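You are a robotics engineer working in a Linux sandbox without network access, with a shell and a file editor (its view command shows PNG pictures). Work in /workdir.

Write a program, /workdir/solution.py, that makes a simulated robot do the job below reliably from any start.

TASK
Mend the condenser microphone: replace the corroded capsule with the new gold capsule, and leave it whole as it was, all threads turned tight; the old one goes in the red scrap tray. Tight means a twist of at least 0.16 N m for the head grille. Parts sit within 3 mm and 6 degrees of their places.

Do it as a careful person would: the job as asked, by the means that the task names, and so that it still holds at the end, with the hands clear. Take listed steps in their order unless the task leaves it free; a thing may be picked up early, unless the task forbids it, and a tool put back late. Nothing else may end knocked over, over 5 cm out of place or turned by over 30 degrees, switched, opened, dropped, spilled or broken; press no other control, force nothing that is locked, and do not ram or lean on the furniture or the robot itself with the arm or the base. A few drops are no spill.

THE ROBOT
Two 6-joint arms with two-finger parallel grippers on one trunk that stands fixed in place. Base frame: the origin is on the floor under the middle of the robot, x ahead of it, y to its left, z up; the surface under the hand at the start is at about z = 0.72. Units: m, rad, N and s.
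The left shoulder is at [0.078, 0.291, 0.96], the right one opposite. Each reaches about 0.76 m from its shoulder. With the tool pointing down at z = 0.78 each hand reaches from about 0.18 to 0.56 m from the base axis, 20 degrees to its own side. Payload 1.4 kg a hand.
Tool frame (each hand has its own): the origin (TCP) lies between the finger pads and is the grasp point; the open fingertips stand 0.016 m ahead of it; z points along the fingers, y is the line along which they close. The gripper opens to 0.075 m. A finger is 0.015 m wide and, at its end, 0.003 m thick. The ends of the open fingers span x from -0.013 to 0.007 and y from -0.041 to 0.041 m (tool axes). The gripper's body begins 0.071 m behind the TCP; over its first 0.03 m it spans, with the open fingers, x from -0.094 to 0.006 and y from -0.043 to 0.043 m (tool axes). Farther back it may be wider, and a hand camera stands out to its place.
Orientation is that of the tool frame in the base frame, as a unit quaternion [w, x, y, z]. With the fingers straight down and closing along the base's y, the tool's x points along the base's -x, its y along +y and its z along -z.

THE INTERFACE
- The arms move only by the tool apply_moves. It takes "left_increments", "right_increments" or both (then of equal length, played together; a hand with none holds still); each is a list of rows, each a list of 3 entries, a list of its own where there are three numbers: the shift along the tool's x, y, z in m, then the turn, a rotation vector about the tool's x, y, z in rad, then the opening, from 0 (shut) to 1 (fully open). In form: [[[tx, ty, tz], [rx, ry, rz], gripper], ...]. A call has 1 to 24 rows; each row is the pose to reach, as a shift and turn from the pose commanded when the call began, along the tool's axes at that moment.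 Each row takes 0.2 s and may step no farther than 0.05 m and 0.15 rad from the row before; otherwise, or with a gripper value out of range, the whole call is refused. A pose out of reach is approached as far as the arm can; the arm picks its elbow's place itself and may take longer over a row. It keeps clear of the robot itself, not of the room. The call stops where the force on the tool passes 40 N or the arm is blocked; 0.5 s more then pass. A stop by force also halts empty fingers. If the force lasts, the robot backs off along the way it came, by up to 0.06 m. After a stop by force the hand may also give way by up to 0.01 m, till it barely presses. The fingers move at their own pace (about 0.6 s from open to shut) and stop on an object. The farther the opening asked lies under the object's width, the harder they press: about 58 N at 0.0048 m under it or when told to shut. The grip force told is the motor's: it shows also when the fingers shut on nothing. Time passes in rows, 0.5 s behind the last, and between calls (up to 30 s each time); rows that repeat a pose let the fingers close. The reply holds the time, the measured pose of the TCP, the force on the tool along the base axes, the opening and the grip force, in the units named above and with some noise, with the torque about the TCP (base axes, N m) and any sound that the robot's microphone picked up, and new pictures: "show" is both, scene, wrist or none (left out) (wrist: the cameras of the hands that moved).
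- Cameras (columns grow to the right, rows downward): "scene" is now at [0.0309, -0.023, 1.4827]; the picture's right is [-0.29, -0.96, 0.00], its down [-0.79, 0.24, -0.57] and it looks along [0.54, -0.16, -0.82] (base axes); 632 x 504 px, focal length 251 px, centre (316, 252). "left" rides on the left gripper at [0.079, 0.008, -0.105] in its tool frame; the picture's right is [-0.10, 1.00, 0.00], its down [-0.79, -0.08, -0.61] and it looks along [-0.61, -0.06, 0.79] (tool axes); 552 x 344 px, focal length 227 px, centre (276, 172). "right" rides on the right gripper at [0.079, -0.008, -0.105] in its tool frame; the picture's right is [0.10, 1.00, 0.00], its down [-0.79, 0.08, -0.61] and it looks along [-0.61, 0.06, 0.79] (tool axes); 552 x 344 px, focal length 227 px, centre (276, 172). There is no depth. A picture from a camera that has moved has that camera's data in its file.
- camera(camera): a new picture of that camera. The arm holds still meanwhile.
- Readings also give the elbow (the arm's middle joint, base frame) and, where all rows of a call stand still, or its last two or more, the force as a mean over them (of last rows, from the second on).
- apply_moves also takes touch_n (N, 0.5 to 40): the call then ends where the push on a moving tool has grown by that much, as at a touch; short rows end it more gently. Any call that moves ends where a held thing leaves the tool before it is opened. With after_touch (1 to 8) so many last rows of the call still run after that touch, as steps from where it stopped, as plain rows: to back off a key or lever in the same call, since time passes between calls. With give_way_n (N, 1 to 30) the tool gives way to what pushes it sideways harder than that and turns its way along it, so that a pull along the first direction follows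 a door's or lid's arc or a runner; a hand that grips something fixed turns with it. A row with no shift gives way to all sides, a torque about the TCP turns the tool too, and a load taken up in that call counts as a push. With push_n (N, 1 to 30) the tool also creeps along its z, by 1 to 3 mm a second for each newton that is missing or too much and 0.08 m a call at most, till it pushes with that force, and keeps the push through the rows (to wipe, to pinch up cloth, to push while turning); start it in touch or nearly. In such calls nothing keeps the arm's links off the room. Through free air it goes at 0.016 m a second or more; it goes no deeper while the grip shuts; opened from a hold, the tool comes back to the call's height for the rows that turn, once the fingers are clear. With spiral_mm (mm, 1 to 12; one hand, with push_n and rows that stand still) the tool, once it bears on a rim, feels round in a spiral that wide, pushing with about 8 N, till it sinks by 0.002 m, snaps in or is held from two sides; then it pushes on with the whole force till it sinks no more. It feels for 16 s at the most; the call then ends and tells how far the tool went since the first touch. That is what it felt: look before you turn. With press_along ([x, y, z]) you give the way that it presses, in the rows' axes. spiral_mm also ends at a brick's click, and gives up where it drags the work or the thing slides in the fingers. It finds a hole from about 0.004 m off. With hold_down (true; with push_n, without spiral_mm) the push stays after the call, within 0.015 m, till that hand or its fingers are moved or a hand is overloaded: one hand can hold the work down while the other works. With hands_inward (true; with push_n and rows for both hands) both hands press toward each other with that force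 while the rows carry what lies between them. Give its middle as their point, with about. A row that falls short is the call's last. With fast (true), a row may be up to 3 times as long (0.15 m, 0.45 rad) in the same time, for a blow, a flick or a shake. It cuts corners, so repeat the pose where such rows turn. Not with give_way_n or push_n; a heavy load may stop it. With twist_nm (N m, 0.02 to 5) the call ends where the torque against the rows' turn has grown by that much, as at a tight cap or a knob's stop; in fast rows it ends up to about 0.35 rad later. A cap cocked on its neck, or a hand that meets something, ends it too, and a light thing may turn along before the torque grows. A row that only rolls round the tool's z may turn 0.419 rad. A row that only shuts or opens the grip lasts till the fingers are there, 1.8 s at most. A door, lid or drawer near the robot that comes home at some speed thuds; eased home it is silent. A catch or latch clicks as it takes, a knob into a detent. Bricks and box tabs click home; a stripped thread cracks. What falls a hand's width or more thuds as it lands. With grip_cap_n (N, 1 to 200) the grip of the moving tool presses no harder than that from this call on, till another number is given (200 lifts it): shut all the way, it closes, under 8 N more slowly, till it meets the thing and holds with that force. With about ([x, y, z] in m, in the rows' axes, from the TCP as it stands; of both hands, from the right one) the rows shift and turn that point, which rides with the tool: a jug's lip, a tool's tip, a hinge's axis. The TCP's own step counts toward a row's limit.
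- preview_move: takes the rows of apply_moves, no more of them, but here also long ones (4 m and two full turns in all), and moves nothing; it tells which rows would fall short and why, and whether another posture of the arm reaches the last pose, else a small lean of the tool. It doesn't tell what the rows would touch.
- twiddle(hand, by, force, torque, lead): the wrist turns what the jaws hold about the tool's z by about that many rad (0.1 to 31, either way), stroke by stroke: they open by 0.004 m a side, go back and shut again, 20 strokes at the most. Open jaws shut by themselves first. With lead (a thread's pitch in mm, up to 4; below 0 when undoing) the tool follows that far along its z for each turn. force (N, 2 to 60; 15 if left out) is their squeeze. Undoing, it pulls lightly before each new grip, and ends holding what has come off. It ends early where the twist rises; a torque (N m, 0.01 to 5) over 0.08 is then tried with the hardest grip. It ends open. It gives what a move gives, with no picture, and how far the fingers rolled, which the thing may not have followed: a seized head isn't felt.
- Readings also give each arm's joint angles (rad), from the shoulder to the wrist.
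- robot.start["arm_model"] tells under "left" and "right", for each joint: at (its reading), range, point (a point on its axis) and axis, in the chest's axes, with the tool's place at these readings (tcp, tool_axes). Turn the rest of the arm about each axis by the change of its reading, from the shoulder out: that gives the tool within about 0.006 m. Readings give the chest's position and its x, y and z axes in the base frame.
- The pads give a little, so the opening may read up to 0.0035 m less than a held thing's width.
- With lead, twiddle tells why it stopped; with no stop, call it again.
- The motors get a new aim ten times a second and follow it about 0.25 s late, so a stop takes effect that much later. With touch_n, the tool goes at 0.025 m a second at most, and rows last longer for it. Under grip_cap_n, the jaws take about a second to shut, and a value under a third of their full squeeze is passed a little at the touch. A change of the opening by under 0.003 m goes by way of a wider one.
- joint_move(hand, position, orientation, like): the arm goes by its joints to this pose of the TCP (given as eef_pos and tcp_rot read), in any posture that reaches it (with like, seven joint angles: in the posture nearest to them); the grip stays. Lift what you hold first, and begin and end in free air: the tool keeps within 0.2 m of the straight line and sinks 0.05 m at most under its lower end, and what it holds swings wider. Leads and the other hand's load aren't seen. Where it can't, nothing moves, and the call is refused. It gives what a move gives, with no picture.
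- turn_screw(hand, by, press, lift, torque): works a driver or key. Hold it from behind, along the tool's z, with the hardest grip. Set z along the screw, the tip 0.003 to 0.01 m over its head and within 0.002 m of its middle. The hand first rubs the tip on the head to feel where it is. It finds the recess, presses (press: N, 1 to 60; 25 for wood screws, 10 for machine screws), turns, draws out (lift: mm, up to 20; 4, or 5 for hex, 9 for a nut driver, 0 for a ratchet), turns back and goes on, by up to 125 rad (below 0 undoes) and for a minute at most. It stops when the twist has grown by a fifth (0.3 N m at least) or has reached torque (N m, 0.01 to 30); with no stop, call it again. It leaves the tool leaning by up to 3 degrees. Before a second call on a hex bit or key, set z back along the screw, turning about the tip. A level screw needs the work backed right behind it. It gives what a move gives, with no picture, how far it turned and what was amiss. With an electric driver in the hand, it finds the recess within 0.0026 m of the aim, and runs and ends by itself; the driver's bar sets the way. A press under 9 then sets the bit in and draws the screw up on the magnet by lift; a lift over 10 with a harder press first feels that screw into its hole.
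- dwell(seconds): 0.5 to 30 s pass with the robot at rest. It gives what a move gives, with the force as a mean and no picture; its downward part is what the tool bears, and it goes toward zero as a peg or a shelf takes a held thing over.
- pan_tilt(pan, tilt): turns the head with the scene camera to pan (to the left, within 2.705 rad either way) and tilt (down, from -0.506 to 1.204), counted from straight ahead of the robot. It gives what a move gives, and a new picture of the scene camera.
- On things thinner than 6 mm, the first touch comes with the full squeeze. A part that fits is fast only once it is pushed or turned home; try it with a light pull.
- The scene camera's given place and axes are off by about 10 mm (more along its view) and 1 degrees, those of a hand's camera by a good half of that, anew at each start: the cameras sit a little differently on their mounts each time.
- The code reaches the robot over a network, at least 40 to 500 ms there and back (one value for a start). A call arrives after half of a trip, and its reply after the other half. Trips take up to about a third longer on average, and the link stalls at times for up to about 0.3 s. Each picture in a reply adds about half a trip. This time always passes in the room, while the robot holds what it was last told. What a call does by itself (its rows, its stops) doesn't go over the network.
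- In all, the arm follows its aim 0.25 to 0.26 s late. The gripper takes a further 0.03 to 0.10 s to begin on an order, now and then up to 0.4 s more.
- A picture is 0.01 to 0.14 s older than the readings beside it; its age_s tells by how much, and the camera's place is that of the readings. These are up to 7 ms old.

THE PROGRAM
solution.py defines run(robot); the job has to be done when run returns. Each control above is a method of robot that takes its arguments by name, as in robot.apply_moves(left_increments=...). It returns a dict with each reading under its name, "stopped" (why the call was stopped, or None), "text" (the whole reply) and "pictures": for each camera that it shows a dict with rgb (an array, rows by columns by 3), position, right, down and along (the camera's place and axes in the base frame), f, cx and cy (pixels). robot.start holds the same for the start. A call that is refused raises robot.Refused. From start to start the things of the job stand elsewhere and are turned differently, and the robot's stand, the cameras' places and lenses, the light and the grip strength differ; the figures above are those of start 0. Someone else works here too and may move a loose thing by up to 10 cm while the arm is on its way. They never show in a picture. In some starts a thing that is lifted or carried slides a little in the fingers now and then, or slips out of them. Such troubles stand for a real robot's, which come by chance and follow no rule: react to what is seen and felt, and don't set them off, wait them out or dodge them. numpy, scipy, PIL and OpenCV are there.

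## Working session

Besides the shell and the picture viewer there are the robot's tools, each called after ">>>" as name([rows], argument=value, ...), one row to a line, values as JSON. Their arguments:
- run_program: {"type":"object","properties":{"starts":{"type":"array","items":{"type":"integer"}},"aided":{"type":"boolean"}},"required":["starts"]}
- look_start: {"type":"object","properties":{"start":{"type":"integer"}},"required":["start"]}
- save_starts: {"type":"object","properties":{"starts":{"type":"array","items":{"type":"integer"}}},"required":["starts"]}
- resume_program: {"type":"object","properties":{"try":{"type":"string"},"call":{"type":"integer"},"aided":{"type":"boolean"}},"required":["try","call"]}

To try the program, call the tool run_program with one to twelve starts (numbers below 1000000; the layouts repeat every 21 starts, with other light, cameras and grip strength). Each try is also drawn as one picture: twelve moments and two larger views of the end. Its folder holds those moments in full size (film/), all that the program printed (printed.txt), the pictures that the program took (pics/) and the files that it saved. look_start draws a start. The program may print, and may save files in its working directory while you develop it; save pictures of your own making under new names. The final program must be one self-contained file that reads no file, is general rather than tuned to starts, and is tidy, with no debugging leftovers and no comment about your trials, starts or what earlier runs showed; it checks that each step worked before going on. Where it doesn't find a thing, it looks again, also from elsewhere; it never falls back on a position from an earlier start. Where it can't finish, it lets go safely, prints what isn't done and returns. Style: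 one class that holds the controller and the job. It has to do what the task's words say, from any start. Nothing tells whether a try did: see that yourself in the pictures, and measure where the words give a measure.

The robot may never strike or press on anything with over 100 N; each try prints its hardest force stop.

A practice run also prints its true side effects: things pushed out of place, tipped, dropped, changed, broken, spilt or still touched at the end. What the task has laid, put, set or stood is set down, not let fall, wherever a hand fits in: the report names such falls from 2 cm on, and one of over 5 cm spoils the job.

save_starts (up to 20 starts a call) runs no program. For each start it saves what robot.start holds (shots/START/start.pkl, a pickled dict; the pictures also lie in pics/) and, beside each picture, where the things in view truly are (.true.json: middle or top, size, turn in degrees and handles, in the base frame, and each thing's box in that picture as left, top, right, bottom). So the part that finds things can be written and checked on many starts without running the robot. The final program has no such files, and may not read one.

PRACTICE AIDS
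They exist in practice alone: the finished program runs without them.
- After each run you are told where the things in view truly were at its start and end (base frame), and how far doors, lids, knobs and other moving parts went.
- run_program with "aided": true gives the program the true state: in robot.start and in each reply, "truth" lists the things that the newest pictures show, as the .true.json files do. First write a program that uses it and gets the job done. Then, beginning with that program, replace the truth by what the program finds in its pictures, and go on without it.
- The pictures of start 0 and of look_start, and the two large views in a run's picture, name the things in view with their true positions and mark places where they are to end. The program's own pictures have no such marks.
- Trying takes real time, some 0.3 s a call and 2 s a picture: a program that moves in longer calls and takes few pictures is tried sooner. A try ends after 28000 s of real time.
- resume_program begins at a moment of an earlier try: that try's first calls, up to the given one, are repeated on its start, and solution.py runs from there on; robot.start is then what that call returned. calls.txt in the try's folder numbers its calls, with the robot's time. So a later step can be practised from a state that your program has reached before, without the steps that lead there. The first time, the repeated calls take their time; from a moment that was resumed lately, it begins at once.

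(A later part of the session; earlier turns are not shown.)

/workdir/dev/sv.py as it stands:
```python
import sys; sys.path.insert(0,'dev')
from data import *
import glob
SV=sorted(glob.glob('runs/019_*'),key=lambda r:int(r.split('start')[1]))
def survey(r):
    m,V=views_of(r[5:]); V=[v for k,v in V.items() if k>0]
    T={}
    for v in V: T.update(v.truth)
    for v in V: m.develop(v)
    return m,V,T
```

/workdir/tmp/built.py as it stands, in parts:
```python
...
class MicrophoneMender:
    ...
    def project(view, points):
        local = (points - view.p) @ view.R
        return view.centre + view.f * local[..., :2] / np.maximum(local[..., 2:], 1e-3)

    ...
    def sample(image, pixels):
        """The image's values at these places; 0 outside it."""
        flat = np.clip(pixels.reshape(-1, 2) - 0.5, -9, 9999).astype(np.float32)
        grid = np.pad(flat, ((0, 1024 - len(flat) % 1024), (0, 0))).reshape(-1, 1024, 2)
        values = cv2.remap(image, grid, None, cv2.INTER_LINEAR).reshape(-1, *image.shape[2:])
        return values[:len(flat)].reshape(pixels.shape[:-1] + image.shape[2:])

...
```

View /workdir/tmp/a.png

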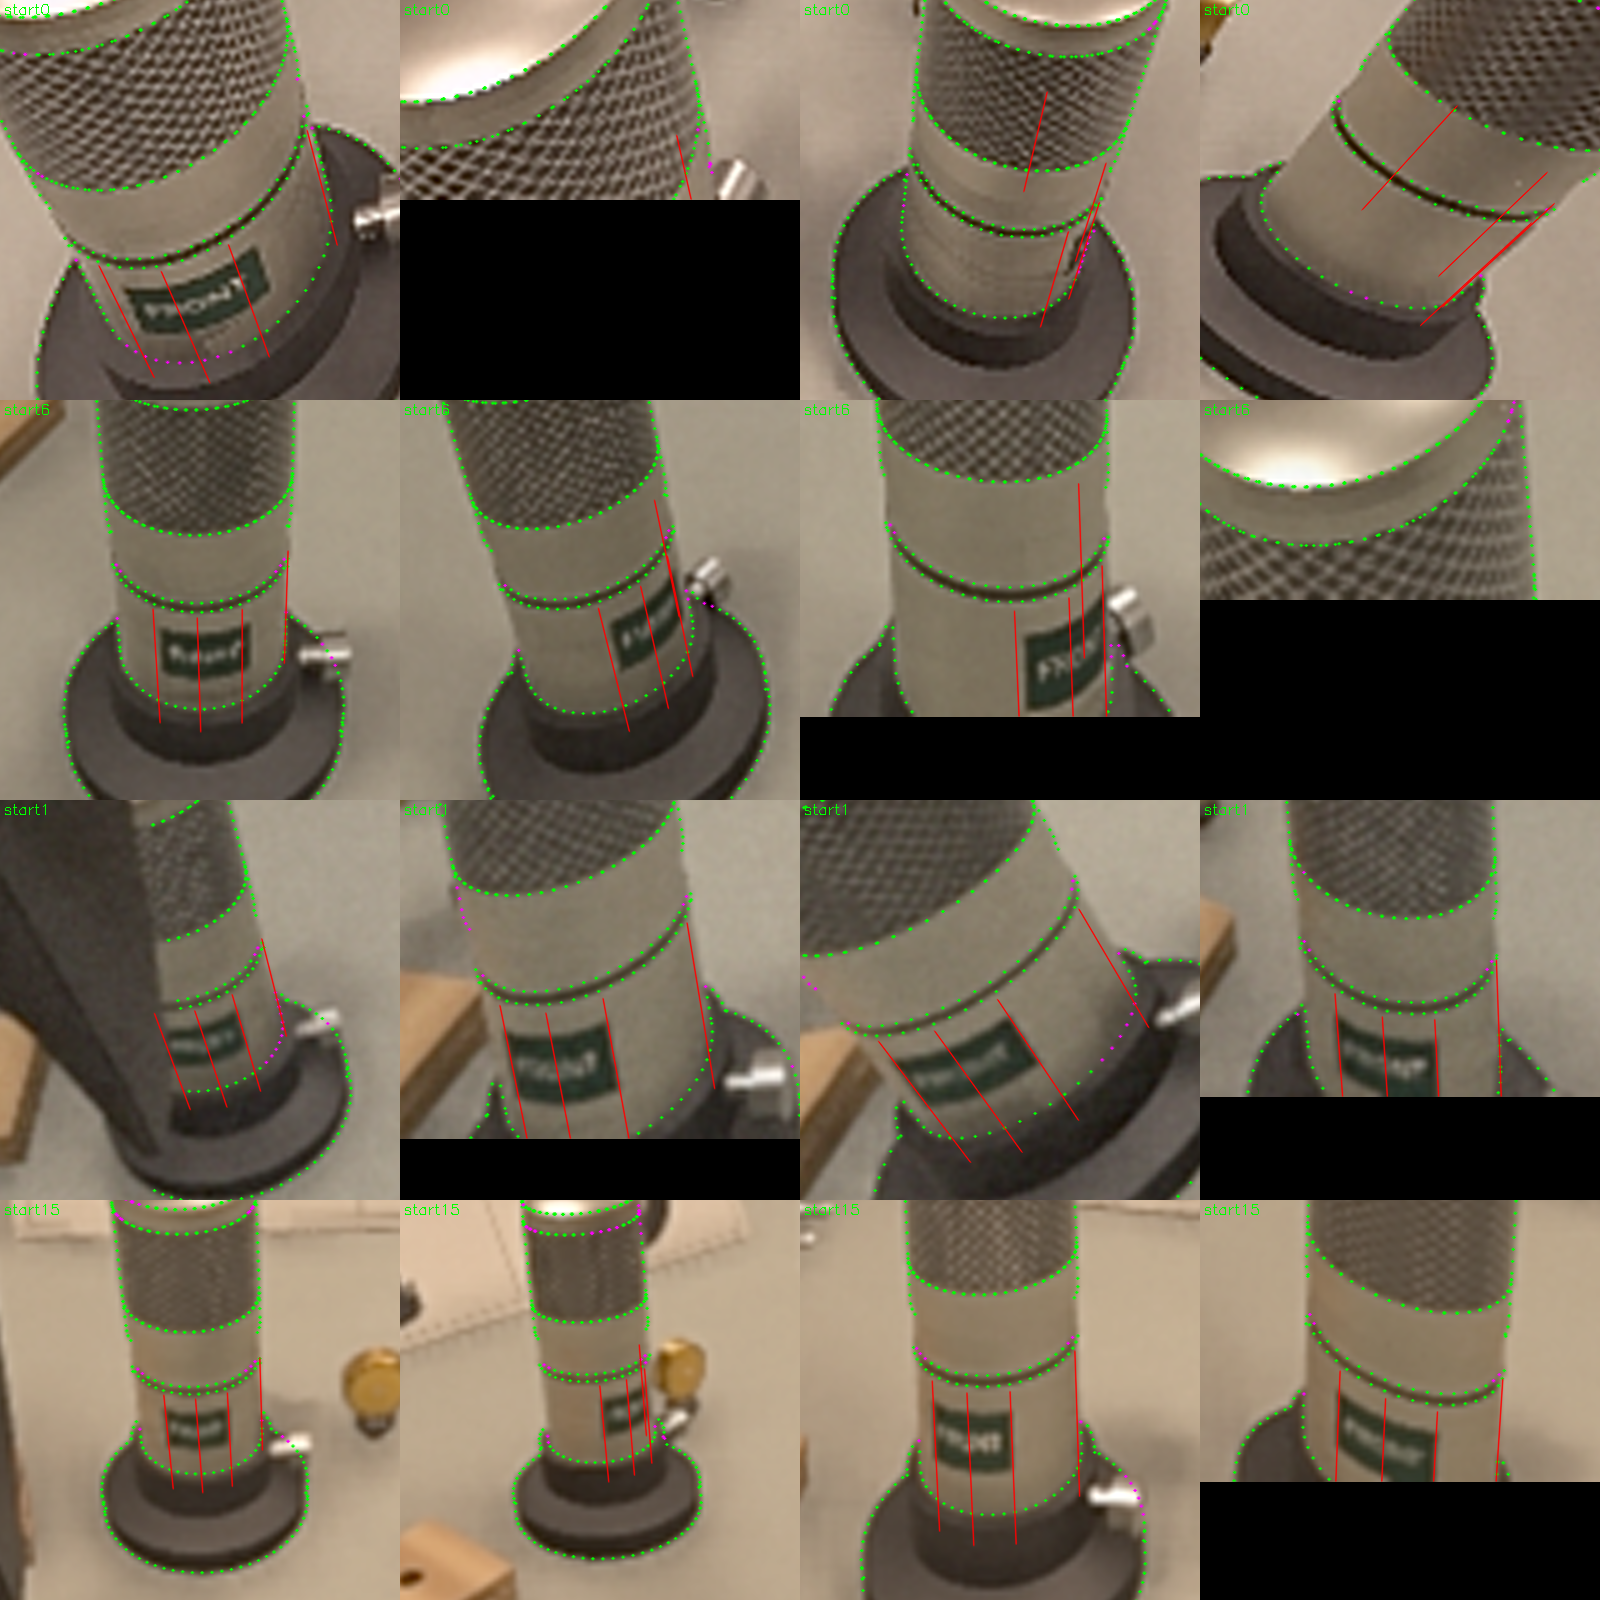

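```bash
cd /workdir; cat > tmp/t6.py <<'E'
import sys; sys.path.insert(0,'dev')
from sv import *
for r in SV:
    m,V,T=survey(r); g=GRID[10:130,30:-30]+[0,0,.72]; S=[]
    for v in V:
        px=m.project(v,g); c=m.sample(v.rgb,px).astype(float); c[m.sample(v.off_hand,px)<3]=np.nan; S.append(c)
    S=np.array(S); M=np.nanmedian(S,0); rat=np.nanmedian((S/M).reshape(len(V),-1,3),1)
    print(r[9:],np.nanmedian(M.reshape(-1,3),0),rat.mean(1).round(2),(rat[:,0]/rat[:,2]).round(2))
E
python tmp/t6.py 2>/dev/null
```

```text
start0 [164. 140. 118.] [1.06 0.98 0.97 1.01 0.99 1.   0.99 1.11 0.98 1.   1.   1.09 0.98] [1.   1.   1.   1.   1.   1.   1.   0.99 1.   1.   1.01 1.   1.  ]
start1 [140. 128. 108.] [0.96 1.05 1.11 0.92 0.97 1.06 1.02 0.97 1.   1.   0.84 1.05 0.98] [1.   1.   1.   1.   1.01 1.   1.   1.   1.   1.   1.   1.   1.  ]
start3 [151. 136. 109.] [0.95 0.96 1.01 0.99 0.98 1.03 0.95 1.02 1.08 0.98 1.01 1.02 1.01] [1. 1. 1. 1. 1. 1. 1. 1. 1. 1. 1. 1. 1.]
start5 [138. 130. 109.] [1.01 1.01 0.93 0.96 1.03 0.97 1.01 1.01 1.01 0.94 0.94 1.06 1.01] [1. 1. 1. 1. 1. 1. 1. 1. 1. 1. 1. 1. 1.]
start6 [137.  123.5 102. ] [1.   0.93 1.   0.96 1.   1.   1.02 1.02 0.93 1.03 0.99 1.03 1.08] [1.   1.   1.   1.01 1.   1.   1.   1.   1.   1.   1.   1.   1.  ]
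start10 [149. 132. 105.] [1.04 0.98 1.04 1.   0.98 1.03 0.98 1.03 0.97 0.97 1.02 0.99 1.  ] [1. 1. 1. 1. 1. 1. 1. 1. 1. 1. 1. 1. 1.]
start14 [120. 106.  85.] [0.95 1.02 0.93 1.01 0.99 1.05 0.96 1.   1.   1.   1.01 1.   1.02] [1. 1. 1. 1. 1. 1. 1. 1. 1. 1. 1. 1. 1.]
start15 [161.5 136.  107. ] [1.02 1.01 1.   0.92 0.99 0.96 1.05 0.99 1.11 1.09 1.07 1.   0.97] [1.   1.   1.   1.01 1.   1.   1.   1.   1.   1.   1.   1.   1.  ]
start19 [145. 121.  95.] [1.04 1.01 1.02 0.94 1.02 0.95 1.01 0.98 1.   1.03 1.   0.99 1.  ] [1.   1.   0.99 1.   1.   1.   1.   1.   1.   1.01 1.   1.   1.  ]
start20 [160.  141.  116.5] [0.99 1.06 0.95 1.   1.05 1.   0.99 1.06 0.98 0.97 1.02 0.99 1.09] [1. 1. 1. 1. 1. 1. 1. 1. 1. 1. 1. 1. 1.]
start26 [143.  131.  108.5] [1.01 0.97 0.99 0.99 1.04 1.04 0.97 1.   1.07 1.   0.99 1.   1.03] [1. 1. 1. 1. 1. 1. 1. 1. 1. 1. 1. 1. 1.]
start27 [136.  127.5 104. ] [1.   1.04 0.96 1.   1.   1.04 0.99 1.05 0.92 0.95 1.   1.04 0.98] [1. 1. 1. 1. 1. 1. 1. 1. 1. 1. 1. 1. 1.]
```

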